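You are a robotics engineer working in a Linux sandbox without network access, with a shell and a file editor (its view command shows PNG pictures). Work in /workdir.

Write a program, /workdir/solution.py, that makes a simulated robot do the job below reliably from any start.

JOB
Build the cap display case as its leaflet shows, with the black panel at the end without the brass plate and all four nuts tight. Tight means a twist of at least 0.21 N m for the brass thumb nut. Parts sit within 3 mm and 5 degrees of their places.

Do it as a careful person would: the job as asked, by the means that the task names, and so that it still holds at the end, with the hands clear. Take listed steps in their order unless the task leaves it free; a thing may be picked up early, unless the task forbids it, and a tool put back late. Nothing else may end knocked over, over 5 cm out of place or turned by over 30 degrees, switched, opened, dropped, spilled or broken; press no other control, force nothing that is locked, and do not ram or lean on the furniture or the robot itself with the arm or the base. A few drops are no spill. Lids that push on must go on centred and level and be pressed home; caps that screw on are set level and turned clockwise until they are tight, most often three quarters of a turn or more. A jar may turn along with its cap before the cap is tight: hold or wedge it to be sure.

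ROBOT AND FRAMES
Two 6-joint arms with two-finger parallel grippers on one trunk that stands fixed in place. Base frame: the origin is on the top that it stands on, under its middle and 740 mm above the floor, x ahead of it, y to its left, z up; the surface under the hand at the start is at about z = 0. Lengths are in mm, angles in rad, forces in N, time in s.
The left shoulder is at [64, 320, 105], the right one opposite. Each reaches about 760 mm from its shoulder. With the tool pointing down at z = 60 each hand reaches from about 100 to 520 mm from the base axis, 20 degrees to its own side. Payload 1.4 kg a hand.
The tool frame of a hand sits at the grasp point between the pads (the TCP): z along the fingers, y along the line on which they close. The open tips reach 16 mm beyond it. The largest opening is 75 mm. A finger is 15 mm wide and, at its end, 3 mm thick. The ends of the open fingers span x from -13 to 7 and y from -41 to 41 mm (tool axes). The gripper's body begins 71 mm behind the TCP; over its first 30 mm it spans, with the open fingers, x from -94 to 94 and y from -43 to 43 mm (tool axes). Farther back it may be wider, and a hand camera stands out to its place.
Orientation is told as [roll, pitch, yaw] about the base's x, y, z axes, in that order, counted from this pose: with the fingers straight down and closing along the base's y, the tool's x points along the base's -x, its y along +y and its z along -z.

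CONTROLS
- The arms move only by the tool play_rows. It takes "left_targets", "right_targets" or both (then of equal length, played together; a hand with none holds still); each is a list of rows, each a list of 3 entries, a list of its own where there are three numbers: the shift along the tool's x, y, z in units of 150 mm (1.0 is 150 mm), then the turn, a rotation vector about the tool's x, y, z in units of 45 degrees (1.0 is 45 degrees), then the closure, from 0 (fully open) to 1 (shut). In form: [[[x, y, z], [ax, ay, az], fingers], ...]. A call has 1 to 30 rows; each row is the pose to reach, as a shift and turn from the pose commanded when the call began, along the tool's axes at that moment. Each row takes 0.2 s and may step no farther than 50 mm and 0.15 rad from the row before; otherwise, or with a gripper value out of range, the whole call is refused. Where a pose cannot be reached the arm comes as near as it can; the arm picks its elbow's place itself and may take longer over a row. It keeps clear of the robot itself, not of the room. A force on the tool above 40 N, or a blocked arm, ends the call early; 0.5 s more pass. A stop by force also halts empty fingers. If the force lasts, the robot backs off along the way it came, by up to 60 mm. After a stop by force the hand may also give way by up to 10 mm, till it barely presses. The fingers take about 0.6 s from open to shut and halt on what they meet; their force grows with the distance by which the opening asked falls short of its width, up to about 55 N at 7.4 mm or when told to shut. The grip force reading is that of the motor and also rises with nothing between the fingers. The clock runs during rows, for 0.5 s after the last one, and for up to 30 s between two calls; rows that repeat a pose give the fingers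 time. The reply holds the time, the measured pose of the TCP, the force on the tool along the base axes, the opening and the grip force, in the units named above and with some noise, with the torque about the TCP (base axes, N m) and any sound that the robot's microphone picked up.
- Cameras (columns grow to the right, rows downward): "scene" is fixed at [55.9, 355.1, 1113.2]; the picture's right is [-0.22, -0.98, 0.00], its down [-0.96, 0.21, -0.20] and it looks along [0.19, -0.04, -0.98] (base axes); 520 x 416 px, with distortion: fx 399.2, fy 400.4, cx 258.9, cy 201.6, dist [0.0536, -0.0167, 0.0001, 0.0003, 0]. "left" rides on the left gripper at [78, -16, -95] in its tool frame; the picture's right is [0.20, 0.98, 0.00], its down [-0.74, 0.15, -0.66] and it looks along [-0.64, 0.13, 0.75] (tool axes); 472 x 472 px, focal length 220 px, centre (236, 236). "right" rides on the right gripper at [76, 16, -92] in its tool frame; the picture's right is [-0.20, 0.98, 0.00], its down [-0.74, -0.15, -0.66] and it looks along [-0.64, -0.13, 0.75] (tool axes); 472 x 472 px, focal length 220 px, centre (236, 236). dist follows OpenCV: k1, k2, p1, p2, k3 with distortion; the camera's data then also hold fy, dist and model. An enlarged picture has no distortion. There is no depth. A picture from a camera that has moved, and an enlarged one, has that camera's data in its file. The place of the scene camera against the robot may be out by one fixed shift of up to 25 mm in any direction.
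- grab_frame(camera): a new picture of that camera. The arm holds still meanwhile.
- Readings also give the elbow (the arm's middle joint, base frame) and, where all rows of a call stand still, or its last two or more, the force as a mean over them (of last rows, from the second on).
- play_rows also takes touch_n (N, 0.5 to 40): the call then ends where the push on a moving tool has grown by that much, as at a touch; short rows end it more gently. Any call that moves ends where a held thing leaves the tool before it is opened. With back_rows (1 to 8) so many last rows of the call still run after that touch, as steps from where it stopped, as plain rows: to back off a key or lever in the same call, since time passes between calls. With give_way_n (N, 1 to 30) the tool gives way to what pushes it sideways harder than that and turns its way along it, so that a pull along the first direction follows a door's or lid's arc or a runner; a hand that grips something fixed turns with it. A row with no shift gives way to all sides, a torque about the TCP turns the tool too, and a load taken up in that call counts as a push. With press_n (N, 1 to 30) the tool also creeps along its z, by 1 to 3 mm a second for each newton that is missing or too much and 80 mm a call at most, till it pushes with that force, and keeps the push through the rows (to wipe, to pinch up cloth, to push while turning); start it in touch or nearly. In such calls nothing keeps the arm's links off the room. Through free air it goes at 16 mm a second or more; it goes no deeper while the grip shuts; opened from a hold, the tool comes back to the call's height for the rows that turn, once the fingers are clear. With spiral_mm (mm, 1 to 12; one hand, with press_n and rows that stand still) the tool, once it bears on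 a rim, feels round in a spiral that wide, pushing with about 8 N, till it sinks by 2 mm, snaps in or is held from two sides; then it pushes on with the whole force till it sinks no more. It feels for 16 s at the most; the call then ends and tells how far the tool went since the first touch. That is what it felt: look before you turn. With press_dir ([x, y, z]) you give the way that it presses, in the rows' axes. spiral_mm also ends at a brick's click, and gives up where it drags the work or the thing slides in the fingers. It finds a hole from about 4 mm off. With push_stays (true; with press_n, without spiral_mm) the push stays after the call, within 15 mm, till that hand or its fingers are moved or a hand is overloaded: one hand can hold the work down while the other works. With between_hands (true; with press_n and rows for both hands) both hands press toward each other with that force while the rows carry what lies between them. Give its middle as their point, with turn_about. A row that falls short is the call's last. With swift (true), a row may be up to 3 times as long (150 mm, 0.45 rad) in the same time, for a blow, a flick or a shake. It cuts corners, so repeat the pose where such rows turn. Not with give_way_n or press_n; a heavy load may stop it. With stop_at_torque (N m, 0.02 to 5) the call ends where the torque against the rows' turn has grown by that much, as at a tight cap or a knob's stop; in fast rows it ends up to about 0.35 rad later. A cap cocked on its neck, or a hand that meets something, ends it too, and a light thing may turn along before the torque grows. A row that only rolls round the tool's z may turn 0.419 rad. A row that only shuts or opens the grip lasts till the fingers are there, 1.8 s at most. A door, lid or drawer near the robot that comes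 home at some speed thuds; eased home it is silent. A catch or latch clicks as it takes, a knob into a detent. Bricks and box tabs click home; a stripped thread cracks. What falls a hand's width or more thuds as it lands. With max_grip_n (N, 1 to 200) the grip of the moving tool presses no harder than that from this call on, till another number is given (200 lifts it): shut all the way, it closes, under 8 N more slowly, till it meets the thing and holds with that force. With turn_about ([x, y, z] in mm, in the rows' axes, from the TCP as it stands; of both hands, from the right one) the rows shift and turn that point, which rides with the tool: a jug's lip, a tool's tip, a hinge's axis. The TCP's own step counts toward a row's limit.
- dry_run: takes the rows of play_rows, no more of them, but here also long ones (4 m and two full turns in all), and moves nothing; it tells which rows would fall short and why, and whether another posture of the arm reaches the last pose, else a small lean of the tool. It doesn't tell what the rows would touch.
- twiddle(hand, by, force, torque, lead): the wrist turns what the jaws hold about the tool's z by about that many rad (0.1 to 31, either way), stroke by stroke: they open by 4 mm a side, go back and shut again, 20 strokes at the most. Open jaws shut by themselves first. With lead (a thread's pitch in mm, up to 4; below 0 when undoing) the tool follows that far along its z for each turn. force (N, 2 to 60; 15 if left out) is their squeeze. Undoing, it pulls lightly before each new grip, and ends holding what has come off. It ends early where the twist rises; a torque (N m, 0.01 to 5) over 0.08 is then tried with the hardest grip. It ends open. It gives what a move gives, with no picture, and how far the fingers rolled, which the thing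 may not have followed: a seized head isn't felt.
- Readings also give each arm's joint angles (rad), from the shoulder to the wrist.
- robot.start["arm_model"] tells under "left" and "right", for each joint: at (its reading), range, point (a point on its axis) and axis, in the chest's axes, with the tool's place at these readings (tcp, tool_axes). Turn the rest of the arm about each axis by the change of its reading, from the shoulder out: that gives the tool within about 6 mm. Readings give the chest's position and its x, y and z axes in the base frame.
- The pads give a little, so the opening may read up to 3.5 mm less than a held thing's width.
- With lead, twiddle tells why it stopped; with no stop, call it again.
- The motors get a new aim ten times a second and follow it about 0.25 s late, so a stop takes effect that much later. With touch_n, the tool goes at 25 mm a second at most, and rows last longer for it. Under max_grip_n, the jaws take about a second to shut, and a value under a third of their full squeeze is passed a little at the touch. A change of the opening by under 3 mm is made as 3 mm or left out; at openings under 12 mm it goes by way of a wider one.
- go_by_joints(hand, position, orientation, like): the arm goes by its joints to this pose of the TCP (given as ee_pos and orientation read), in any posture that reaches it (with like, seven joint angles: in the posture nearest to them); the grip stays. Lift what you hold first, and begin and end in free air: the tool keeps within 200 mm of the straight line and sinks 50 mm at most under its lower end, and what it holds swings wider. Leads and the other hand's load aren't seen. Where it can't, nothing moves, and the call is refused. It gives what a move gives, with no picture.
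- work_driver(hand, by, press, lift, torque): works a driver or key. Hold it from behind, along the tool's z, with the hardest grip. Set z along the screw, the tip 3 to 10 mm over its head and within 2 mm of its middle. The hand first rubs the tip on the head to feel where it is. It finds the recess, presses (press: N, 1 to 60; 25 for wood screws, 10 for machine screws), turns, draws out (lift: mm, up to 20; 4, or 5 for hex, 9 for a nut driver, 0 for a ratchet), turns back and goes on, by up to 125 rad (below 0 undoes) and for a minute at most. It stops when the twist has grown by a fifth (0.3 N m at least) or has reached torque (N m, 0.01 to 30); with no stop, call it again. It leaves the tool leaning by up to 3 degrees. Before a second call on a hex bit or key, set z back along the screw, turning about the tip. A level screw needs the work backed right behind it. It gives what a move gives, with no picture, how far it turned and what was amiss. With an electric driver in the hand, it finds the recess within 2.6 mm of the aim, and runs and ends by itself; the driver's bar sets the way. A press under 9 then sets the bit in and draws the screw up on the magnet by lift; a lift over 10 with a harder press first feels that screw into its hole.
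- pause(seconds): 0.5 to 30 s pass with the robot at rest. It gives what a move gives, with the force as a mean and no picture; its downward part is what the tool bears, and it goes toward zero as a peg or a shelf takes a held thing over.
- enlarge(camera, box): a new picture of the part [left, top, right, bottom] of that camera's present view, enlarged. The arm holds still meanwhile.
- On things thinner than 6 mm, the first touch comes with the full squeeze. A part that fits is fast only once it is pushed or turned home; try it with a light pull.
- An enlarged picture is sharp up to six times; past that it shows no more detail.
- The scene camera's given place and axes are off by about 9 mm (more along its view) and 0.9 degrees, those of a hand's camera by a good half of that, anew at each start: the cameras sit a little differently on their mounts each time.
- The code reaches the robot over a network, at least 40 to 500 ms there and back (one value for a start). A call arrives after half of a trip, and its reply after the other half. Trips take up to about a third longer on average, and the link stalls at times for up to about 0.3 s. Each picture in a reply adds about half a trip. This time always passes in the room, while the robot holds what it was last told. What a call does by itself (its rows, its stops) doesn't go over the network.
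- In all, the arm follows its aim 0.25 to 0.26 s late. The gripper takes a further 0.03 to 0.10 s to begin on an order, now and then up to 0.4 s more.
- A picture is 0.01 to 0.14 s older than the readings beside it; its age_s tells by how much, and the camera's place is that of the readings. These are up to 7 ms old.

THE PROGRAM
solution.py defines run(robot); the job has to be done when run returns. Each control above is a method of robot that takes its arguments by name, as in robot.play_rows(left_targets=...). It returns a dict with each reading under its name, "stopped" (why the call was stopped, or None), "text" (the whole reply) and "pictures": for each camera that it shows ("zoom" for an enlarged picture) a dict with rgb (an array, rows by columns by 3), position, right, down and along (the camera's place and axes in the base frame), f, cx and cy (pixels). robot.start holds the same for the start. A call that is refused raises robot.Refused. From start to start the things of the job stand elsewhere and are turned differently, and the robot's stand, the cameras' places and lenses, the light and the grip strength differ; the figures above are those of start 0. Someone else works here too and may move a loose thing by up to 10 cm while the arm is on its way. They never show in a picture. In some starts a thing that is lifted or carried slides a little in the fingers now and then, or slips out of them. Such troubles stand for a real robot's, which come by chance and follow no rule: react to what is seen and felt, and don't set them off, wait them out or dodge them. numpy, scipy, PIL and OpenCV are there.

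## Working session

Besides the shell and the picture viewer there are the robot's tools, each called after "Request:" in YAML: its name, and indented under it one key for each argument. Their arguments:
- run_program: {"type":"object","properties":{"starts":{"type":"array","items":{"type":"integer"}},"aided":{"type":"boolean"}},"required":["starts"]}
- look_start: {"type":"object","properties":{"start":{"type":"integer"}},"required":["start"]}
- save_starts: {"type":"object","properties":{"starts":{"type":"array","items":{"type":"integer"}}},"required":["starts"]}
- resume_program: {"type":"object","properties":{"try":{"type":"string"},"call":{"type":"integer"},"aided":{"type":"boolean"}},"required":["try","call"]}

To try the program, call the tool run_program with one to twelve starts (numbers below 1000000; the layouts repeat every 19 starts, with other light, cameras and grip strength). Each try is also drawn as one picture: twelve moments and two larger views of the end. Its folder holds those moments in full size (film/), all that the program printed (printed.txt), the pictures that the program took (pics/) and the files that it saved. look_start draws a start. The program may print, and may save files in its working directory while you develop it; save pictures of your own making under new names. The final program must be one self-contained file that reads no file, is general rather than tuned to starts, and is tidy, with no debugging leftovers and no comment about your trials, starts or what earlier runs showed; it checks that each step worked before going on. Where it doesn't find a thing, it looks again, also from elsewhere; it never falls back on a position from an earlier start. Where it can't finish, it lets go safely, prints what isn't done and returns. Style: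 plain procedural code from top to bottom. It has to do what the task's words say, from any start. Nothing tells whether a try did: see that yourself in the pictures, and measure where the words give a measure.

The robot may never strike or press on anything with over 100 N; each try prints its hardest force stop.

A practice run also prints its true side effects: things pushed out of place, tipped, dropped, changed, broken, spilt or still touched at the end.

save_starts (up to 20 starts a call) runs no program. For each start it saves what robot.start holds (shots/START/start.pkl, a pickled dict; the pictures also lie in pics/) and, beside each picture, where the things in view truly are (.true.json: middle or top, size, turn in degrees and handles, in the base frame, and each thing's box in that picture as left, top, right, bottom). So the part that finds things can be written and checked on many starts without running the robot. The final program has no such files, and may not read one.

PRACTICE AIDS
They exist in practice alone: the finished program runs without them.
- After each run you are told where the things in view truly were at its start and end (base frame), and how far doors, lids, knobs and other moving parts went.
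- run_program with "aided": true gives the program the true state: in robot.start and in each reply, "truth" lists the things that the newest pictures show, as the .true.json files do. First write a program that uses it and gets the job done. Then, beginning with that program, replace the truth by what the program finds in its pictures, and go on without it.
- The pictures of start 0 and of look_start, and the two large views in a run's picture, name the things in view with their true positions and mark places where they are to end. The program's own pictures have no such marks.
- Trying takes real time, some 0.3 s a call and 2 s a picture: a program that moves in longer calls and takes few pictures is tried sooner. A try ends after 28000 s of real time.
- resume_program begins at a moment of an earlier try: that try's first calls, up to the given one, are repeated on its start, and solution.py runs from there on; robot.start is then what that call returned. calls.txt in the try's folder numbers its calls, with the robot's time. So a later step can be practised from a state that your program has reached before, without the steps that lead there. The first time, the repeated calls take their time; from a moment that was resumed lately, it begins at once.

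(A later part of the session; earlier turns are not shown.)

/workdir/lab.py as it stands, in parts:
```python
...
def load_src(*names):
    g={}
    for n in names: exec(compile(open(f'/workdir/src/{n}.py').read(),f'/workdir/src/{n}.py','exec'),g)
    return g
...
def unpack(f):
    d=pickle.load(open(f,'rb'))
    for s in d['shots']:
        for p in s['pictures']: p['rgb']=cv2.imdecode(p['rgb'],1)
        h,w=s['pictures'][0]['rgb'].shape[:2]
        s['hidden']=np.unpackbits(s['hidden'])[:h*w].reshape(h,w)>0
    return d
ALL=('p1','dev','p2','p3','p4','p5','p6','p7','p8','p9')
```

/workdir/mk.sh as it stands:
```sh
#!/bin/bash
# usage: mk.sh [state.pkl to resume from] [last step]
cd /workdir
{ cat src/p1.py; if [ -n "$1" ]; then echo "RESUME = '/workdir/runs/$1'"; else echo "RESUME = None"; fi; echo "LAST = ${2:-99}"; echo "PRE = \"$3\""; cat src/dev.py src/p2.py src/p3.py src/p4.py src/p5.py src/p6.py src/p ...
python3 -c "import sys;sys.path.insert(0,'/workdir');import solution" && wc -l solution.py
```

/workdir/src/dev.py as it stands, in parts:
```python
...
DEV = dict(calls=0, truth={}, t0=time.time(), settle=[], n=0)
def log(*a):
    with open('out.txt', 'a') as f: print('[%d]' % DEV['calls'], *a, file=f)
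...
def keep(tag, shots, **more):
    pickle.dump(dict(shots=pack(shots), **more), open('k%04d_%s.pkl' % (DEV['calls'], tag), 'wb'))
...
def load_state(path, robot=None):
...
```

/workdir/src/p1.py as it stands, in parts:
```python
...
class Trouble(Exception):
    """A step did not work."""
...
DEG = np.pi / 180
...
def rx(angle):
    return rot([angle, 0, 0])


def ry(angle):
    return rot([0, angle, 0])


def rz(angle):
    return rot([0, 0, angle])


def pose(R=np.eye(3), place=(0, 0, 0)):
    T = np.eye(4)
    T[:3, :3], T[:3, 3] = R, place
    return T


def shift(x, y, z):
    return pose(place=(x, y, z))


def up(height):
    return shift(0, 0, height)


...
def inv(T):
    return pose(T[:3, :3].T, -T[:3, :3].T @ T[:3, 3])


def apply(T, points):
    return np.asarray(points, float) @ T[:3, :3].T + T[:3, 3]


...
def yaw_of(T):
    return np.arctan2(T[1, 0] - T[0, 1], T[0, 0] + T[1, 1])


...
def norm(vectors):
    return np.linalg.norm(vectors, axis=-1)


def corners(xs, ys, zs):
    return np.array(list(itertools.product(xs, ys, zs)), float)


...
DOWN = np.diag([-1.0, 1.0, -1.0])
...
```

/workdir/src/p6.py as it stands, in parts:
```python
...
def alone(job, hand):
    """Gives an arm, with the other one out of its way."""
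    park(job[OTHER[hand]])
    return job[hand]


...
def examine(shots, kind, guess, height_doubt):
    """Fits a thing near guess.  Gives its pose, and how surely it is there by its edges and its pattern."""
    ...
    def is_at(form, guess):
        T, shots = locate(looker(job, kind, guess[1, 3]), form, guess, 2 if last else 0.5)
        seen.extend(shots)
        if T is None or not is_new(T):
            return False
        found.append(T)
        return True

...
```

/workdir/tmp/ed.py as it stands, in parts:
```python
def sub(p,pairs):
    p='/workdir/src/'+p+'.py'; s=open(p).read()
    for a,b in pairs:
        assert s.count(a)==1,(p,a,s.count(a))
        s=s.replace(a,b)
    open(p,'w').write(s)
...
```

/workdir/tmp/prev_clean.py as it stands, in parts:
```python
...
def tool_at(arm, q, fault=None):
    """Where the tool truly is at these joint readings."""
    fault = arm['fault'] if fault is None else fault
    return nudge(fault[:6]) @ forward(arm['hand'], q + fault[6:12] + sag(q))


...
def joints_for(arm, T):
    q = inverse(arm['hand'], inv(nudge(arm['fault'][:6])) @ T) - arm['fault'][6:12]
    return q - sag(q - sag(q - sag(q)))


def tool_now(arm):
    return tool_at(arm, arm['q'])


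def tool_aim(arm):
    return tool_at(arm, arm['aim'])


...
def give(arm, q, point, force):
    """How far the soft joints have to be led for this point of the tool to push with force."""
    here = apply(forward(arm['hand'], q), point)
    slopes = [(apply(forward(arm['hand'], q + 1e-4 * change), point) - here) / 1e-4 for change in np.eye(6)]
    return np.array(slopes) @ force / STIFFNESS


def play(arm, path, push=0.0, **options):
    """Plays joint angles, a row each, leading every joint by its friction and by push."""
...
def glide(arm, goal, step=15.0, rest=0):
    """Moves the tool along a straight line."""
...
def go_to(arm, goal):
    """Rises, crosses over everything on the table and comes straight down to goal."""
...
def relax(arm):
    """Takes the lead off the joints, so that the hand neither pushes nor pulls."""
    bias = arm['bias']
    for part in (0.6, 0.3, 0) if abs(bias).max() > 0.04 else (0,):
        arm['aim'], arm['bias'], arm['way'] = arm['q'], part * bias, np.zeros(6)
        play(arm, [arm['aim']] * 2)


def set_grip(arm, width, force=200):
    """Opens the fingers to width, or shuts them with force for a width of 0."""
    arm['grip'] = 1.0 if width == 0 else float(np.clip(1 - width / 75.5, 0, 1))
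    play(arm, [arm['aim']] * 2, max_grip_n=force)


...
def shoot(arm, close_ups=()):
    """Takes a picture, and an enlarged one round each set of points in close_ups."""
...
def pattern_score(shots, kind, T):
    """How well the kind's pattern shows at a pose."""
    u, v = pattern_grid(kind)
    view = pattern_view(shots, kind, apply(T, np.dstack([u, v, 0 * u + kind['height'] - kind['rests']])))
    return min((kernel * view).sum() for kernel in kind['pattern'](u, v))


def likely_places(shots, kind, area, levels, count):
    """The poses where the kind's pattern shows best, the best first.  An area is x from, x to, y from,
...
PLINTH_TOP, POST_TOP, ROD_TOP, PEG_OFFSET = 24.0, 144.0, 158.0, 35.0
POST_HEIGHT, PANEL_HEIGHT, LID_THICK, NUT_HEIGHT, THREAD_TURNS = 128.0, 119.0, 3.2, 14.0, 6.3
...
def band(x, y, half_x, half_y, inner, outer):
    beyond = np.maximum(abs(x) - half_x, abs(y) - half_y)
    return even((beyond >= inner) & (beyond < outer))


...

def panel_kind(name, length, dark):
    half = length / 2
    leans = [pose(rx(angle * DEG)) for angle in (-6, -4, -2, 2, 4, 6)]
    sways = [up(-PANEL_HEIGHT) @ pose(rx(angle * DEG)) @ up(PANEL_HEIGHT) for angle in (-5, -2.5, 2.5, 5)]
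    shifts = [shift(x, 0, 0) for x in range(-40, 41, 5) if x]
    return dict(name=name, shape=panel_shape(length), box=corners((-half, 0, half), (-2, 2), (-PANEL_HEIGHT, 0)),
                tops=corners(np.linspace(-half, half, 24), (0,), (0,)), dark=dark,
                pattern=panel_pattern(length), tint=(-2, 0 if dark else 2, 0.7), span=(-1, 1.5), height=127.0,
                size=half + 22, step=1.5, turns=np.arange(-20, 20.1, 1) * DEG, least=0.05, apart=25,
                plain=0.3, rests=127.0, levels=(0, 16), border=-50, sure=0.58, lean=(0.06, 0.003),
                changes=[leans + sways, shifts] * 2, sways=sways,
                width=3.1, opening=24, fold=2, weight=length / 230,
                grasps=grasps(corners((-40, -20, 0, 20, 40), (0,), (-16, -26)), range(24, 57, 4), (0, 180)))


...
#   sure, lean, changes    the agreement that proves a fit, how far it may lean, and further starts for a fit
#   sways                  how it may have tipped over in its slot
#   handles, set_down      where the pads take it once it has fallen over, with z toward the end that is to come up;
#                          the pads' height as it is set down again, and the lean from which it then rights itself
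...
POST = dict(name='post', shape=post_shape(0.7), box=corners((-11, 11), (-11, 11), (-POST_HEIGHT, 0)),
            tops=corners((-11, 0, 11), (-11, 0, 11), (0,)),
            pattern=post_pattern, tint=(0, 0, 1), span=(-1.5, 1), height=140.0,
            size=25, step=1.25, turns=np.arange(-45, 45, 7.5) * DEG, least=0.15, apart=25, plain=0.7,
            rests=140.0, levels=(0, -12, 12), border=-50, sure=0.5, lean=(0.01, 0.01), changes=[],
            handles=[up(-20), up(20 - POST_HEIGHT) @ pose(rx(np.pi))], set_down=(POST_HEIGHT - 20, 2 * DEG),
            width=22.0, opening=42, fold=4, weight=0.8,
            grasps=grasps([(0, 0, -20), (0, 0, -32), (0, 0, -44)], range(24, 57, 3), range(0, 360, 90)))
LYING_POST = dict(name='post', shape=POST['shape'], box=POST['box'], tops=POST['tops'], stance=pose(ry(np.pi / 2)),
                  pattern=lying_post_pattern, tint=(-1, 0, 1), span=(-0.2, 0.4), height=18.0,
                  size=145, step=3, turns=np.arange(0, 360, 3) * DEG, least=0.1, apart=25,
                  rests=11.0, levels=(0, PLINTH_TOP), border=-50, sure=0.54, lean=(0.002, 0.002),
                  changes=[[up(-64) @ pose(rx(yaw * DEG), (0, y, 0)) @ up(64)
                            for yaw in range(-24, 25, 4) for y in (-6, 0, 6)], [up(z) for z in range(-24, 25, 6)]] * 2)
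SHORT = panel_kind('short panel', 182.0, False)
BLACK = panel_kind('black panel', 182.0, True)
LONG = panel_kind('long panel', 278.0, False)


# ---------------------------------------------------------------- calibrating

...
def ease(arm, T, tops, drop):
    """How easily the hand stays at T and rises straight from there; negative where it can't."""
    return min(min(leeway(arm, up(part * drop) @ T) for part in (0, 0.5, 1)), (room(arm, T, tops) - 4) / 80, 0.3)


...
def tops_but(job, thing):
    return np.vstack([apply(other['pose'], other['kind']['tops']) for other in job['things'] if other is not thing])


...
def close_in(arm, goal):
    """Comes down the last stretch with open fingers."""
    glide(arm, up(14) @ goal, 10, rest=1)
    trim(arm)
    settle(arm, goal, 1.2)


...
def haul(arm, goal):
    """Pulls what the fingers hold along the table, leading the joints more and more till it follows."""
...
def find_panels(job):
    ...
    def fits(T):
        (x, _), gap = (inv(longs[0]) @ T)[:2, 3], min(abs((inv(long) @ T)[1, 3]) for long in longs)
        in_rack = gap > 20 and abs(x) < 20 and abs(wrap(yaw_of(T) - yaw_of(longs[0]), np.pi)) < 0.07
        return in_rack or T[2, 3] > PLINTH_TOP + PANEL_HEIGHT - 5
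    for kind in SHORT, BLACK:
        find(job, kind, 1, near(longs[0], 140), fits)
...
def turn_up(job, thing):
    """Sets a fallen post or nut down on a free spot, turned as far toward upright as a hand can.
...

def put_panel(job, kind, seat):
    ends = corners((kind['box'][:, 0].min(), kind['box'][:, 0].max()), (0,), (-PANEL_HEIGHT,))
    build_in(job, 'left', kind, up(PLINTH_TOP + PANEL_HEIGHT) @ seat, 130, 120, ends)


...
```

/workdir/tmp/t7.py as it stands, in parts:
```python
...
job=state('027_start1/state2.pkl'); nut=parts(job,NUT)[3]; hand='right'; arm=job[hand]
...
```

View /workdir/tmp/a.png

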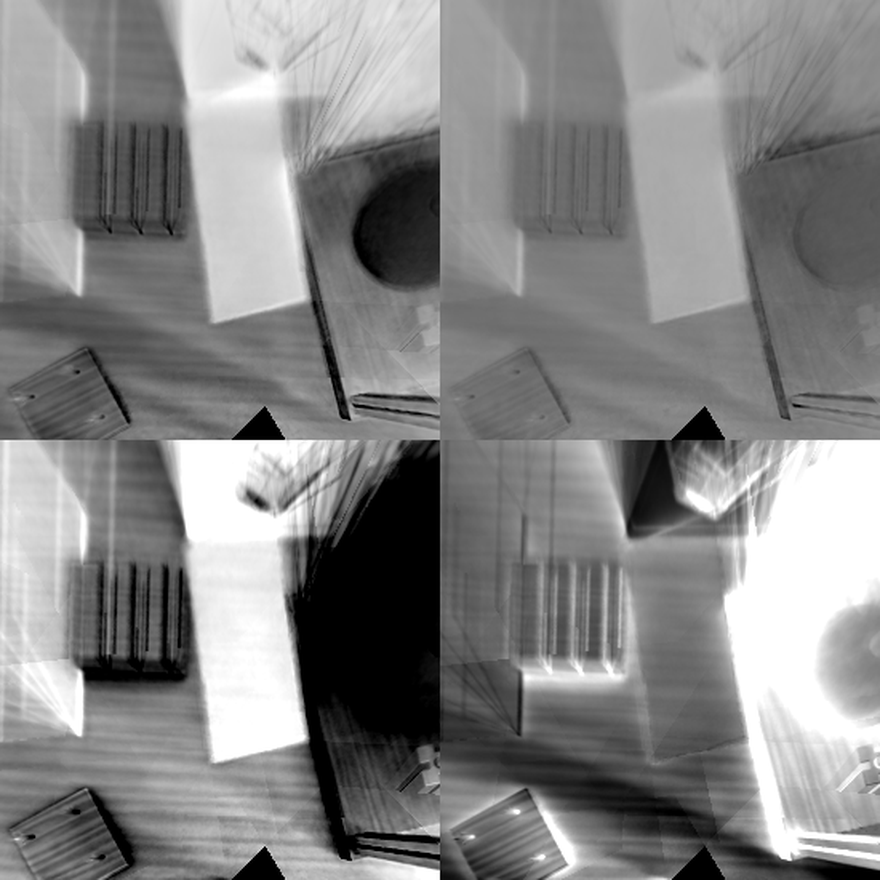

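```bash
cd /workdir; cat tmp/ed.py; grep -n "LYING_POST" src/*.py; sed -n '/^def search/,/^# ----/p' src/p6.py; sed -n '/^def find_parts/,/^WORK_PLACE/p' src/p9.py;  sed -n '/^def locate/,/^def search/p' src/p6.py
```

```text
def sub(p,pairs):
    p='/workdir/src/'+p+'.py'; s=open(p).read()
    for a,b in pairs:
        assert s.count(a)==1,(p,a,s.count(a))
        s=s.replace(a,b)
    open(p,'w').write(s)
def cut(p,a,b,new):
    p='/workdir/src/'+p+'.py'; s=open(p).read(); i=s.index(a); j=s.index(b,i) if b else len(s)
    open(p,'w').write(s[:i]+new+s[j:])
src/p4.py:189:LYING_POST = dict(name='post', shape=POST['shape'], box=POST['box'], tops=POST['tops'], stance=pose(ry(np.pi / 2)),
src/p6.py:206:            for form in (POST, LYING_POST) if kind is POST and last else (kind,):
def search(job, kind, count, home, last, others=(), allowed=lambda T: True):
    """Finds the poses of so many things of a kind, apart from the others: where they were last, else round
    there on whatever they may have come to stand, else in their home area, in ever more pictures."""
    found, seen = [], []

    def is_new(T, failed=()):
        tried = any(norm((T - other)[:3, 3]) < kind['apart'] / 2 for other in failed)
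        return allowed(T) and not tried and all(norm((T - other)[:2, 3]) > kind['apart'] for other in [*others, *found])

    def is_at(form, guess):
        T, shots = locate(looker(job, kind, guess[1, 3]), form, guess, 2 if last else 0.5)
        seen.extend(shots)
        if T is None or not is_new(T):
            return False
        found.append(T)
        return True

    def try_places(form, shots, area):
        failed = []
        while shots and len(found) < count and len(failed) < 3:
            places = likely_places(shots, form, area, form['levels'] if last else (0,), 10)
            guess = next((T for T in places if is_new(T, failed)), None)
            if guess is None:
                break
            if not is_at(form, guess):
                failed.append(guess)

    areas = [near(T, 130) for T in last if not (is_new(T) and is_at(kind, T))] + [home]
    for views, area in itertools.product((10, 0, 16), areas):
        if len(found) < count:
            shots = survey(job, kind, area, kind['levels'] if last else (0,), views)
            seen.extend(shots if views else [])
            for form in (POST, LYING_POST) if kind is POST and last else (kind,):
                try_places(form, seen if views else shots, area)
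    if len(found) < count:
        raise Trouble(f"the {kind['name']} is not to be seen")
    return found


def find_parts(job):
    for finder in find_posts, find_block, find_panels, find_lid, find_nuts:
        finder(job)
    tall = [apply(thing['pose'], thing['kind']['tops']) for thing in job['things'] if thing['pose'][2, 3] > 100]
    job['stands'] = np.vstack(tall) * [1, 1, 0] + [0, 0, 25]


# ---------------------------------------------------------------- setting up what has fallen over

def obstacles(job, thing):
    """The tops of the other things, with the flat ones and the stands in which the tall parts came."""
    flats = [apply(other['pose'], corners(np.linspace(-164, 164, 12), np.linspace(-116, 116, 9), (top,)))
             for other, top in ((job['case'], PLINTH_TOP), (the_lid(job), LID_THICK))]
    return np.vstack([tops_but(job, thing), job['stands'], *flats])


def turn_up(job, thing):
    """Sets a fallen post or nut down on a free spot, turned as far toward upright as a hand can.
    A nut that lay upside down comes to stand on its edge first."""
    kind, tops, ground = thing['kind'], obstacles(job, thing), ground_under(job, thing['pose'])
    turns = {hand: choose_turn(job[hand], thing, ground, tops) for hand in (SIDE if kind is NUT else ['left'])}
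    hand = max(turns, key=lambda hand: turns[hand][0])
    _, grasp, seat = turns[hand]
    if grasp is None:
        raise Trouble(f"the fallen {kind['name']} is out of reach")
    log('TURN', hand, '%.2f' % _, 'from', thing['pose'][:3, 3], thing['pose'][:3, 2], 'tilt %.0f' % (np.arccos(-(thing['pose'] @ grasp)[2, 2]) / DEG), 'to', seat[:3, 3], seat[:3, 2], 'tilt %.0f' % (np.arccos(-(seat @ grasp)[2, 2]) / DEG))
    move_over(alone(job, hand), thing, grasp, seat, tops)
    x, y, _ = apply(seat, kind['box'].mean(0))
    thing['pose'] = flat(x, y, yaw_of(seat @ grasp @ pose(DOWN)), -kind['box'][:, 2].min())


def set_upright(job, kind, finder):
    """Turns up the parts of a kind that have fallen over, looking after each turn how they have come to rest."""
    for _ in range(10):
        thing = next(filter(fallen, parts(job, kind)), None)
        if thing is None:
            return
        turn_up(job, thing)
        finder(job)
    raise Trouble(f"the {kind['name']} does not stay upright")


# ---------------------------------------------------------------- making room

WORK_PLACE, LID_PLACE = flat(310, 95, 15 * DEG), flat(356, -163, 9 * DEG)
def locate(arm, kind, guess, height_doubt=0.5):
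    """Looks closely at a thing that should be near guess, and once more if in doubt.
    Gives its pose or None, and the shots."""
    shots, T = [], guess
    for _ in range(2):
        shots += look_round(arm, apply(T, np.vstack([kind['box'], kind['tops']])), 3, portions(kind, T))
        T, proof = examine(shots, kind, T, height_doubt)
        if proof < kind['sure'] + 0.2:
            for start in likely_places(shots, kind, near(guess, 0.6 * kind['apart']), [guess[2, 3] - kind['rests']], 1):
                T, proof = max((T, proof), examine(shots, kind, start, height_doubt), key=lambda result: result[1])
        if not -0.15 < proof - kind['sure'] < 0.05:
            break
    return T if proof > kind['sure'] else None, shots


def search(job, kind, count, home, last, others=(), allowed=lambda T: True):
```

```bash
cd /workdir; cat > tmp/e_lp.py <<'E'
import sys; sys.path.insert(0,'/workdir/tmp')
from ed import *
sub('p4',[
("""def panel_kind(name, length, dark):
    half = length / 2
""","""def lying_panel_kind(panel):
    \"\"\"A panel that has fallen flat, perhaps with an edge propped on something.\"\"\"
    half, middle = panel['box'][:, 0].max(), PANEL_HEIGHT / 2

    def pattern(x, y):
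        return [band(x, y - middle, half, middle, -20, 0) - band(x, y - middle, half, middle, 4, 20)]
    slopes = [rx(angle * DEG) for angle in (-24, -12, 0, 12, 24)] + [rz(angle * DEG) for angle in (-6, 6)]
    props = [up(-middle) @ pose(R, (0, y, 0)) @ up(middle) for R in slopes for y in (-12, 0, 12)]
    shifts = [shift(x, 0, z) for x in range(-24, 25, 12) for z in (-10, 0, 10)]
    return dict(name=panel['name'], shape=panel['shape'], box=panel['box'], tops=panel['tops'],
                stance=pose(rx(np.pi / 2)), pattern=pattern, tint=(-1, 0, 1), span=(-0.1, 0.25), height=13.0,
                size=half + 55, step=4, turns=np.arange(0, 360, 3) * DEG, least=0.05, apart=25,
                rests=13.0, levels=(0,), border=-50, sure=0.5, lean=(0.1, 0.05), changes=[props, shifts] * 2)


def panel_kind(name, length, dark):
    half = length / 2
"""),
("rests=127.0, levels=(0, 16),","rests=127.0, levels=(0, 16, -9),"),
("                changes=[leans + sways, shifts] * 2, sways=sways,\n","                changes=[leans + sways, shifts] * 2, sways=sways, stand=corners(range(-60, 61, 12), (-15, 0, 15), (0,)),\n"),
("#   sways                  how it may have tipped over in its slot\n","#   sways, stand           how it may have tipped over in its slot, and the outline of what it came in\n#   lying, stance          the kind as which it is looked for once it has fallen over, and that kind's pose\n"),
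("LYING_POST = dict(name='post', shape=POST['shape'], box=POST['box'], tops=POST['tops'], stance=pose(ry(np.pi / 2)),\n","LYING_POST = dict(name='post', shape=POST['shape'], box=POST['box'], tops=POST['tops'], stance=pose(ry(np.pi / 2)),\n"),
("LONG = panel_kind('long panel', 278.0, False)\n","LONG = panel_kind('long panel', 278.0, False)\nPOST['lying'] = LYING_POST\nSHORT['lying'], BLACK['lying'], LONG['lying'] = map(lying_panel_kind, (SHORT, BLACK, LONG))\n"),
("            width=22.0, opening=42, fold=4, weight=0.8,\n","            width=22.0, opening=42, fold=4, weight=0.8, stand=corners((-23, 0, 23), (-23, 0, 23), (0,)),\n"),
])
sub('p6',[
("    found, seen = [], []\n","    found, seen, forms = [], [], [kind, kind['lying']] if last and 'lying' in kind else [kind]\n"),
("is_at(kind, T))] + [home]","is_at(forms[0 if T[2, 2] > 0.7 else -1], T))] + [home]"),
("            for form in (POST, LYING_POST) if kind is POST and last else (kind,):\n","            for form in forms:\n"),
])
sub('p9',[
("""    tall = [apply(thing['pose'], thing['kind']['tops']) for thing in job['things'] if thing['pose'][2, 3] > 100]
    job['stands'] = np.vstack(tall) * [1, 1, 0] + [0, 0, 25]
""","""    stands = [apply(thing['pose'], thing['kind']['stand']) for thing in job['things'] if 'stand' in thing['kind']]
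    job['stands'] = np.vstack(stands) * [1, 1, 0] + [0, 0, 28]
"""),
("        return in_rack or T[2, 3] > PLINTH_TOP + PANEL_HEIGHT - 5\n","        return in_rack or not PANEL_HEIGHT + 4 < T[2, 3] < PLINTH_TOP + PANEL_HEIGHT - 5\n"),
("def set_upright(job, kind, finder):",'''def push_room(T, tops):
    """How far the wide open fingers, from their tips to their roots, stay from things that stand higher."""
    outline = [(7, 39, 12), (-13, 39, 12), (7, 47, -10), (-35, 43, -10), (-60, 47, -32)]
    spots = apply(T, np.vstack([outline, np.multiply(outline, [1, -1, 1])]))[:, None]
    return (norm((spots - tops)[..., :2]) + 99 * (spots[..., 2] > tops[:, 2])).min() - 9


def begin_push(job, thing, finger, tracks, best_x):
    """Chooses among the tracks, in the case's frame, for the tip of the open hand's left (1) or right (-1) finger.
    Sets that tip down at the start of the track, and gives the tool's poses along it."""
    arm, tops, options = alone(job, 'left'), np.vstack([tops_but(job, thing), job['stands']]), []
    for track, tilt in itertools.product(tracks, np.arange(2, 33, 10) * DEG):
        turn = rx(-finger * 6 * DEG) @ ry(-tilt) @ DOWN
        way = [job['case']['pose'] @ pose(turn, tip) @ shift(-7, -37.5 * finger, -16) for tip in track]
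        easy = min(min(ease(arm, T, tops, 30), push_room(T, tops) / 100, 0.08) for T in way[::3])
        price = abs(track[0][0] - best_x) / 2000 + tilt / 30 + arm['whim'] * arm['dice'].random() / 20
        options += [(easy - price, way)] if easy > 0 else []
    if not options:
        raise Trouble(f"the fallen {thing['kind']['name']} is out of reach")
    way = max(options, key=lambda option: option[0])[1]
    log('PUSH', finger, len(options), '%.3f' % max(o[0] for o in options), 'tip', apply(inv(job['case']['pose']) @ way[0], (7, 37.5 * finger, 16)), 'tilt %.0f' % (np.arccos(-way[0][2, 2]) / DEG), 'best x %.0f' % best_x)
    set_grip(arm, 75.5)
    go_to(arm, up(30) @ way[0])
    close_in(arm, up(6) @ way[0])
    glide(arm, up(-3) @ way[0], 3, rest=2)
    log('TOUCH', (tool_now(arm) - way[0])[:3, 3], arm['force'])
    dev_look(job, 'touch')  # dev
    return way


def push_off(job, thing, edge):
    """Pushes a panel, whose inner edge is propped on the plinth, off it."""
    depths = np.where(abs(edge[:, 0]) < 164, 116 - edge[:, 1], -99)
    length = depths.max() + 12
    tracks = [np.linspace((x, y - 7, max(z - 6, PLINTH_TOP)), (x, y + length, max(z - 6, PLINTH_TOP)), 7)
              for x, y, z in edge if abs(x) < 125]
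    way = begin_push(job, thing, -1, tracks, edge[depths > depths.max() - 10, 0].mean())
    relax(job['left'])
    haul(job['left'], way[-1])
    thing['pose'] = shift(*job['case']['pose'][:3, 1] * length) @ thing['pose']


def pry_up(job, thing, edge):
    """Pushes a panel by its outer edge against the plinth and swings it up, till it leans on the plinth's side."""
    arm, case, tracks, foot = job['left'], job['case']['pose'], [], 117.5
    for x, y, z in edge[abs(edge[:, 0]) < 125]:
        z = z - 4 if z > 10 else 0
        angles = np.linspace(np.arcsin(min(z / PANEL_HEIGHT, 1)), 97 * DEG, 25)
        arc = [x, foot, 0] + PANEL_HEIGHT * np.c_[0 * angles, np.cos(angles), np.sin(angles)]
        tracks.append(np.vstack([np.linspace((x, y + 7, z), arc[0], 6), arc]))
    way = begin_push(job, thing, 1, tracks, edge[:, 0].mean())
    tip, touch = (7, 37.5, 16), (tool_now(arm) - way[0])[2, 3]
    glide(arm, up(touch) @ way[5], 5)
    path = []
    for k, T in enumerate([up(touch) @ way[5]] * 5 + way[7:]):
        x, y, z = apply(inv(case) @ T, tip)
        force = case[:3, :3] @ [0, foot - y, -z] / PANEL_HEIGHT * min(k + 1, 4.5)
        path.append(joints_for(arm, T) + give(arm, joints_for(arm, T), tip, force))
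    for a in range(0, len(path), 5):  # dev
        play(arm, path[a:a + 5]); log('ARC', a, apply(inv(case) @ tool_now(arm), tip), arm['force']); dev_look(job, 'arc')  # dev
    #final play(arm, path)
    thing['pose'] = case @ pose(rx(5 * DEG), (edge[:, 0].mean(), foot - 8, PANEL_HEIGHT - 1))


def stand_panel(job, thing):
    """Brings a panel that has fallen beside the case a step nearer to standing there."""
    T, kind, arm = inv(job['case']['pose']) @ thing['pose'], thing['kind'], job['left']
    edges = [apply(T @ up(z), kind['tops'][1:-1]) for z in (0, -PANEL_HEIGHT)]
    inner, outer = sorted(edges, key=lambda edge: edge[:, 1].mean())
    log('FALLEN', 'inner', inner[[0, -1]].ravel().round(), 'outer', outer[[0, -1]].ravel().round())
    if abs(T[0, 0]) < 0.7 or not 0 < inner[:, 1].mean() < 300 or abs(T[0, 3]) > 160:
        raise Trouble(f"the fallen {kind['name']} lies where it can't be stood up")
    if inner[:, 2].mean() > PLINTH_TOP - 4 and inner[:, 1].min() < 120:
        push_off(job, thing, inner)
    else:
        pry_up(job, thing, outer)
    relax(arm)
    glide(arm, up(30) @ tool_aim(arm), 5)
    dev_look(job, 'after')  # dev


def set_upright(job, kind, finder):'''),
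("        turn_up(job, thing)\n        finder(job)","        (turn_up if 'handles' in kind else stand_panel)(job, thing)\n        finder(job)"),
("def put_panel(job, kind, seat):\n","def put_panel(job, kind, seat):\n    set_upright(job, kind, find_panels)\n"),
])
open('/workdir/src/dev.py','a').write('''

def dev_look(job, tag):
    if not DEV.get('look'): return
    arm = job['left']
    shot = shoot(arm, [apply(tool_now(arm), corners((-20, 20), (-45, 45), (0, 20)))])
    keep('look_' + tag, [shot])
    log('LOOK', tag, [(t['name'], t['centre'], t['yaw'], t['tilt'], t['foot_top_z']) for t in DEV['last'].get('truth') or [] if 'panel' in t['name'] and t['tilt'] > 4 or 'holder' in t['name']])


def new_stands(job):
    old = load_state(RESUME.rsplit('/', 1)[0] + '/state2.pkl')[0]
    job['stands'] = np.vstack([apply(t['pose'], t['kind']['stand']) for t in old['things'] if 'stand' in t['kind']]) * [1, 1, 0] + [0, 0, 28]
''')
E
python3 tmp/e_lp.py; cat > tmp/lp.py <<'E'
import sys; sys.path.insert(0,'/workdir')
from lab import *
G=load_src(*ALL); globals().update({k:v for k,v in G.items() if not k.startswith('__') and k not in ('load','grid')})
for fs in (['k1379_survey'],['k1439_survey'],['k1600_survey']):
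    shots=sum([unpack('runs/041_start59/%s_long.pkl'%f)['shots'] for f in fs],[])
    K=LONG['lying']; t=time.time()
    P=likely_places(shots,K,(280,540,250,510,0),(0,),4); print('%.1f s'%(time.time()-t))
    for T in P:
        t=time.time(); F,a=examine(shots[:5],K,T,2)
        print(T[:3,3],yaw_of(T)/DEG,'%.2f'%pattern_score(shots,dict(K),T@inv(K['stance'])),'->',apply(F,[0,0,-59.5]),F[:3,1],yaw_of(F)/DEG,'%.2f'%a,'%.1f s'%(time.time()-t))
E
python3 tmp/lp.py
```

```text
0.2 s
[392. 350.  13.] -174.0 0.22 -> [394.76 294.86  15.55] [-0.03  0.21  0.98] -172.5604324891309 0.74 2.9 s
[420. 354.  13.] -174.0 0.20 -> [395.25 294.88  15.27] [-0.03  0.21  0.98] -172.58885186263024 0.75 3.0 s
[364. 346.  13.] -171.00000000000003 0.18 -> [394.38 294.98  15.71] [-0.03  0.22  0.98] -172.49448648712377 0.72 2.9 s
[452. 358.  13.] -174.0 0.17 -> [436.55 298.1    9.09] [0.11 0.12 0.99] -166.4951436793188 0.40 2.9 s
0.2 s
[392. 350.  13.] -174.0 0.19 -> [395.49 294.49  21.64] [0.02 0.19 0.98] -169.10959094332625 0.68 1.7 s
[420. 354.  13.] -174.0 0.16 -> [409.65 296.57  13.11] [0.01 0.2  0.98] -170.18792431745194 0.64 1.7 s
[364. 346.  13.] -174.0 0.15 -> [372.88 291.24  22.53] [-0.07  0.18  0.98] -175.88295236392696 0.71 1.6 s
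[456. 358.  13.] -174.0 0.15 -> [458.64 302.15   8.7 ] [-0.08  0.1   0.99] 179.7729861623116 0.41 1.9 s
0.3 s
[388. 350.  13.] -171.00000000000003 0.22 -> [394.69 294.73  15.14] [-0.03  0.23  0.97] -172.84423819228098 0.74 3.0 s
[416. 354.  13.] -174.0 0.19 -> [395.64 293.56  13.7 ] [-0.04  0.21  0.98] -173.4775888799451 0.75 3.0 s
[360. 346.  13.] -171.00000000000003 0.18 -> [394.69 294.72  15.14] [-0.03  0.23  0.97] -172.85296263339774 0.73 3.1 s
[448. 358.  13.] -174.0 0.16 -> [398.98 286.46  -3.83] [-0.03  0.44  0.9 ] -171.2813996680362 0.53 3.1 s
```

```bash
cd /workdir; sed -i 's/rests=13.0, levels=(0,), border=-50, sure=0.5, lean=(0.1, 0.05)/rests=13.0, levels=(0,), border=-50, sure=0.55, lean=(0.1, 0.05)/' src/p4.py; ./mk.sh 041_start59/state12.pkl 12 "resync(job,robot); new_stands(job); DEV['look']=1; DEV['halt']=1; clear_hands(job); find_panels(job)"; sed -n '1313,1317p' runs/041_start59/calls.txt
```

```text
2303 solution.py
1313 2137.5 s play_rows
1314 2138.8 s play_rows
1315 2139.7 s go_by_joints
1316 2140.7 s play_rows
1317 2141.9 s play_rows
```

Request:
resume_program:
  try: "041_start59"
  call: 1315
  aided: true

```text
start 59: the program ran to its end; ended at 2614 s after 285 calls; force stops 0; side effects: none; picture: runs/045_start59/film.png
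truly, at the start (base frame, mm): case plinth middle [336.0, 219.0, 79.0], turned -92.0 degrees; slotted post middle [102.0, 525.0, 76.0], turned -61.0 degrees; slotted post middle [158.0, 555.0, 76.0], turned -61.0 degrees; slotted post middle [133.0, 469.0, 76.0], turned -61.0 degrees; slotted post middle [189.0, 499.0, 76.0], turned -61.0 degrees; short panel middle [422.0, 379.0, 68.0], turned -2.0 degrees; back panel middle [423.0, 417.0, 68.0], turned -2.0 degrees; long panel middle [425.0, 455.0, 68.0], turned -2.0 degrees; long panel middle [426.0, 493.0, 68.0], turned -2.0 degrees; cap block middle [491.0, 610.0, 41.0], turned -180.0 degrees; case lid middle [280.0, -79.0, 14.0], turned 84.0 degrees; brass thumb nut middle [201.0, -282.0, 7.0], turned 46.0 degrees; brass thumb nut middle [321.0, -269.0, 7.0], turned 44.0 degrees; brass thumb nut middle [384.0, -329.0, 7.0], turned -127.0 degrees; brass thumb nut middle [491.0, -252.0, 7.0], turned 0.0 degrees; post holder middle [145.0, 512.0, 14.0], turned -61.0 degrees
truly, at the end (base frame, mm): case plinth middle [316.0, 93.0, 79.0], turned -76.0 degrees; slotted post middle [482.0, 32.0, 80.0], turned -166.0 degrees; slotted post middle [151.0, 154.0, 80.0], turned -167.0 degrees; slotted post middle [436.0, 222.0, 80.0], turned -76.0 degrees; slotted post middle [198.0, -37.0, 80.0], turned -165.0 degrees; short panel middle [174.0, 59.0, 84.0], turned -76.0 degrees; back panel middle [458.0, 127.0, 84.0], turned -76.0 degrees; long panel middle [410.0, 234.0, 59.0], turned 14.0 degrees; long panel middle [340.0, -2.0, 84.0], turned 13.0 degrees; cap block middle [350.0, 100.0, 65.0], turned -166.0 degrees; case lid middle [363.0, -164.0, 14.0], turned 100.0 degrees; cotton reel middle [235.0,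 -500.0, 21.0], turned 90.0 degrees; measuring tape middle [305.0, -425.0, 11.0], turned -90.0 degrees; cotton reel middle [295.0, -500.0, 21.0], turned 90.0 degrees; post holder middle [145.0, 512.0, 14.0], turned -61.0 degrees; cotton reel middle [355.0, -500.0, 21.0], turned 90.0 degrees
calls 1585 real 1014
```

```bash
cd /workdir; cut -c1-250 runs/045_start59/out.txt
```

```text
[1320] locate long panel [418.2 463.5 128.1] d [0.5 0.1 0.9] [-2.2 10.6 -0.1] yaw -1.2 lean [-0.1 -2.7] agree 0.26 
[1320] pattern -0.01
[1320] locate long panel [411.1 449.5 127.1] d [ 7.7 -0.   0.7] [ 4.4 -1.3 -0.8] yaw 12.6 lean [ 1.6 -7.5] agree 0.23 
[1320] pattern 0.09
[1332] locate long panel [419.5 490.1 128.3] d [ 2.  -0.1  0.8] [-2.1 -1.1  1.2] yaw -1.3 lean [-0.1 -4.4] agree 0.83 
[1332] pattern 0.31
[1332] SURVEY long panel 10 [290.05 550.05 322.89 582.89  -0.04] (0, 16, -9)
[1364] locate long panel [419.6 489.3 128.4] d [ 4.2 -0.1 -1.2] [72.6 -2.9  1.4] yaw -1.3 lean [-0.1 -4.2] agree 0.86 
[1364] pattern 0.35
[1376] locate long panel [392.8 491.7 127.1] d [ 4.  -0.2 -1.4] [59.2 -0.6  0.1] yaw -1.6 lean [-0.3 -4. ] agree 0.42 
[1376] pattern 0.10
[1376] locate long panel [349.8 492.8 127.1] d [-6.   0.1 -1.3] [1.2 0.4 0.1] yaw -1.4 lean [0.2 6. ] agree 0.38 
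[1376] pattern 0.12
[1388] locate long panel [420.1 490.4 127.5] d [ 3.9 -0.  -1.1] [-25.9   1.    0.5] yaw -1.2 lean [-0.  -3.9] agree 0.92 
[1388] pattern 0.23
[1400] locate long panel [388.6 353.3   2.8] d [11.6  0.7 -0.5] [  0.7 -10.2   6.6] yaw -172.9 lean [-7.3 55.6] agree 0.76 
[1400] STEP 12 long panel 1
[1400] FALLEN inner [250. 104.  28.  -2. 132.  26.] outer [263. 220.   4.  10. 248.   2.]
[1400] PUSH -1 22 0.046 tip [ 81.7  115.71  24.  ] tilt 32 best x 112
[1407] TOUCH [ 2.1  -1.6   0.59] [-1.2 -0.4  3. ]
[1409] LOOK touch [('long panel', [401.0, 295.0, 14.0], 8.0, 78, [0.0, 28.0]), ('panel holder', [424.0, 440.0, 14.0], -91.0, 0, [0.0, 28.0])]
[1416] LOOK after [('long panel', [398.0, 300.0, 2.0], 5.0, 90, [0.0, 3.0]), ('panel holder', [424.0, 440.0, 14.0], -91.0, 0, [0.0, 28.0])]
[1429] locate long panel [420.2 489.3 128.1] d [0.1 0.3 0.5] [ 0.7 -0.8 -0.1] yaw -0.8 lean [ 0.2 -4.5] agree 0.71 
[1429] pattern 0.26
[1429] locate long panel [421.  489.1 128.3] d [4.5 0.4 0.7] [ 4.4  0.6 -0. ] yaw -0.6 lean [ 0.3 -4.5] agree 0.73 
[1429] pattern 0.25
[1442] locate long panel [388.1 360.7   2.6] d [-13.2  -3.2   0.7] [-2.  -1.4 -5.6] yaw -175.6 lean [-4.3 57.1] agree 0.73 
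[1442] locate long panel [388.1 360.6   2.1] d [0.  0.4 0. ] [-1.8 -0.6  1.4] yaw -175.6 lean [-4.4 57.1] agree 0.80 
[1442] FALLEN inner [244. 103.   2.  -7. 144.   2.] outer [263. 220.   2.  13. 262.   2.]
[1442] PUSH 1 23 0.040 tip [ 72.35 258.99   0.  ] tilt 13 best x 138
[1450] TOUCH [0.27 0.52 1.05] [-0.4 -0.9  6.5]
[1452] LOOK touch [('long panel', [398.0, 300.0, 2.0], 5.0, 90, [0.0, 3.0]), ('panel holder', [424.0, 440.0, 14.0], -91.0, 0, [0.0, 28.0])]
[1454] ARC 0 [ 69.05 241.34   1.08] [-2.   5.8  1.9]
[1456] LOOK arc [('long panel', [399.0, 297.0, 2.0], 9.0, 90, [0.0, 3.0]), ('panel holder', [423.0, 442.0, 14.0], -90.0, 0, [0.0, 28.0])]
[1457] ARC 5 [ 60.9  228.21  35.47] [-3.   3.5  0. ]
[1459] LOOK arc [('long panel', [397.0, 290.0, 18.0], 14.0, 107, [0.0, 37.0]), ('panel holder', [421.0, 447.0, 14.0], -90.0, 0, [0.0, 28.0])]
[1460] ARC 10 [ 66.55 202.92  71.91] [-1.9  2.  -0.5]
[1462] LOOK arc [('long panel', [400.0, 278.0, 41.0], 14.0, 132, [-1.0, 82.0]), ('panel holder', [421.0, 447.0, 14.0], -90.0, 0, [0.0, 28.0])]
[1463] ARC 15 [ 70.68 167.36  96.36] [-1.9 -0.5 -1.1]
[1465] LOOK arc [('long panel', [404.0, 261.0, 54.0], 14.0, 155, [0.0, 108.0]), ('panel holder', [421.0, 447.0, 14.0], -90.0, 0, [0.0, 28.0])]
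[1466] ARC 20 [ 69.67 133.75 107.83] [-0.9  0.5 -0.7]
[1468] LOOK arc [('long panel', [408.0, 244.0, 59.0], 14.0, 172, [0.0, 118.0])]
[1469] ARC 25 [ 67.7  111.48 107.92] [-1.9  1.4 -0.8]
[1471] LOOK arc [('long panel', [410.0, 234.0, 59.0], 14.0, 175, [0.0, 119.0])]
[1475] LOOK after [('long panel', [410.0, 234.0, 59.0], 14.0, 175, [0.0, 119.0])]
[1489] locate long panel [417.8 495.1 127.9] d [-0.1 -0.   0.6] [-3.2  5.9 -0.9] yaw -0.0 lean [ 0.3 -4.4] agree 0.76 
[1489] pattern 0.32
[1489] locate long panel [416.9 495.  128.7] d [4.4 0.  0.6] [ 3.4 -0.1  0.4] yaw -0.0 lean [-0.  -4.4] agree 0.75 
[1489] pattern 0.32
[1502] locate long panel [405.7 230.1 119.3] d [-0.9 -0.2  0. ] [-14.1   0.8   1.2] yaw 13.9 lean [ 0.8 -4. ] agree 0.78 
[1502] pattern 0.21
[1502] locate long panel [405.7 230.1 119.2] d [ 4.  -0.2  0. ] [-1.8  0.7  1.2] yaw 13.8 lean [ 0.8 -3.9] agree 0.77 
[1502] pattern 0.21
[1503] grasp long panel 0.08 tilt 56 [ 40.   0. -26.]
[1509] hover long panel [417.6 495.5 127.7] d [-0.   0.   0.4] [-0.2  0.3 -0.2] yaw 0.4 lean [ 0.3 -4.4] agree 0.92 
[1518] gripped 2.3 [ 0.17  0.09 -0.07  1.33 -0.97  0.49]
[1519] lifted [ 1.04 -1.46 -3.05] [ 0.  -0.7 -2.3] 2.3
[1526] case_left plinth [313.7  94.4  -0.2] d [-0. -0.  0.] [ 2.   0.3 -0.2] yaw 13.9 lean [-0.  0.] agree 0.64 
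[1531] case_right plinth [311.8  94.6  -0.1] d [-0.1 -0.1 -0.3] [ 0.2  1.  -0.1] yaw 13.5 lean [-0.1  0.1] agree 0.58 
[1531] held long panel [334.6  -5.6 299.2] d [ 0.4 -0.3 -0.1] [-0.2 -0.8  0.3] yaw 13.2 lean [ 0.5 -0.2] agree 0.87 
[1539] case_left plinth [313.6  94.9   0.1] d [-0.   0.   0.1] [2.1 0.9 0.1] yaw 13.9 lean [-0.  0.] agree 0.62 
[1544] case_right plinth [312.   94.7  -0.2] d [-0.1 -0.1 -0.4] [ 0.5  1.1 -0.2] yaw 13.5 lean [-0.1  0. ] agree 0.56 
[1544] held long panel [333.4  -3.5 270.4] d [-0.1  0.1  0. ] [-0.7 -0.6 -0.2] yaw 13.6 lean [0.3 0.5] agree 0.86 
[1553] corner 0 (0, 0) [[-0.1, -0.9, -10.8], [0.1, -1.1, 1.1]] [ 1.4 -1.7 -0.1]
[1555] pushed [[1.5, -0.7, -12.9], [2.0, 1.1, 3.9]] [-0.2  1.  -1.7]
[1560] corner 1 (np.float64(-0.7485183996182054), 0) [[1.8, -1.4, -13.4], [1.9, 0.4, -8.0]] [ 0.  -1.8  0.2]
[1560] lower 112.0 [[2.1, -1.0, 106.6], [1.8, 0.9, 112.0]] [ 0.  -1.8  0.2] 2.3
[1561] lower 88.9 [[-0.6, -1.1, 87.6], [-0.8, -0.1, 88.9]] [ 1.  -2.1  0. ] 2.3
[1562] lower 78.4 [[-0.6, -0.7, 77.8], [-0.7, -0.0, 78.4]] [ 0.5 -1.7  0.2] 2.3
[1566] case_left plinth [313.5  94.4  -0.1] d [-0.1  0.   0. ] [ 1.9  0.4 -0.1] yaw 13.8 lean [-0.   0.1] agree 0.57 
[1571] case_right plinth [311.5  94.3  -0.1] d [-0.1 -0.1 -0.5] [-0.1  0.8 -0.1] yaw 13.4 lean [-0.1  0. ] agree 0.57 
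[1571] held long panel [334.8  -3.1 221.3] d [0.3 0.2 0.4] [-0.3 -0.7  0.2] yaw 14.0 lean [ 0.4 -0.4] agree 0.80 
[1571] half way 1.7
[1571] lower 79.1 [[-1.5, -0.2, 77.5], [-1.2, -1.2, 79.1]] [ 0.5 -1.7  0.2] 2.3
[1572] lower 57.5 [[0.2, -1.1, 57.5], [0.0, -0.4, 56.4]] [ 1.3 -2.   0.3] 2.3
[1573] lower 35.7 [[1.1, -0.7, 35.7], [0.9, 0.2, 33.5]] [-0.6 -1.6  0.2] 2.5
[1574] lower 17.4 [[1.0, -1.3, 17.4], [0.8, -0.5, 14.6]] [ 0.3 -0.5  0.5] 2.5
[1575] lower 3.5 [[1.2, -1.4, 3.5], [1.0, -0.5, 0.7]] [-0.2  0.   2.4] 2.5
[1575] DOWN
[1581] case_left plinth [312.2  92.6   0.2] d [ 0.  -0.   0.1] [ 0.2 -1.   0.2] yaw 13.9 lean [-0. -0.] agree 0.54 
[1581] confirm long panel [335.8  -1.5 143. ] d [ 0.1 -0.1 -0.3] [ 0.6 -0.   0. ] yaw 13.5 lean [-0.  -0.2] agree 0.79 
[1581] CHECKPOINT 13 real 1008 s
```

```bash
cd /workdir; cat >> src/dev.py <<'E'


def install_drops(job, low=15, high=200):
    global play
    real, done = play, set()
    rng = np.random.default_rng(int(abs(job['left']['q']).sum() * 1e5))
    def dropping(arm, path, push=0.0, **options):
        thing = arm['thing']
        key = sum(t['built'] for t in job['things'])
        if thing and 'dark' in thing['kind'] and key not in done and len(path) > 4:
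            moved = [norm((tool_at(arm, q) - tool_aim(arm))[:2, 3]) for q in path]
            if moved[-1] > 80:
                done.add(key)
                far = rng.uniform(low, high)
                k = next((i for i, m in enumerate(moved) if m > far), len(path) - 2)
                real(arm, path[:k + 1], push, **options)
                T = tool_now(arm) @ arm['held']
                set_grip(arm, 14); set_grip(arm, 0)
                pic = arm['robot'].grab_frame(camera='scene')
                log('DROPPED', thing['kind']['name'], '%.0f' % moved[k], 'at', (inv(job['case']['pose']) @ T)[:3, 3].round(), 'yaw %.0f' % ((yaw_of(T) - yaw_of(job['case']['pose'])) / DEG))
                shoot(arm)
                log('LANDED', [(t['name'], t['centre'], t['yaw'], t['tilt'], t['foot_top_z']) for r in (pic, DEV['last']) for t in r.get('truth') or [] if 'panel' in t['name'] and t['tilt'] > 5][:2])
                raise Trouble('dropped for practice')
        return real(arm, path, push, **options)
    play = dropping
E
python3 - <<'E'
import sys; sys.path.insert(0,'/workdir/tmp')
from ed import *
sub('p9',[("""    for a in range(0, len(path), 5):  # dev
        play(arm, path[a:a + 5]); log('ARC', a, apply(inv(case) @ tool_now(arm), tip), arm['force']); dev_look(job, 'arc')  # dev
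    #final play(arm, path)
""","""    play(arm, path)
    log('ARC', apply(inv(case) @ tool_now(arm), tip), arm['force'])
""")])
E
./mk.sh "" 13 "install_drops(job); DEV['look']=1"
```

```text
2327 solution.py
```

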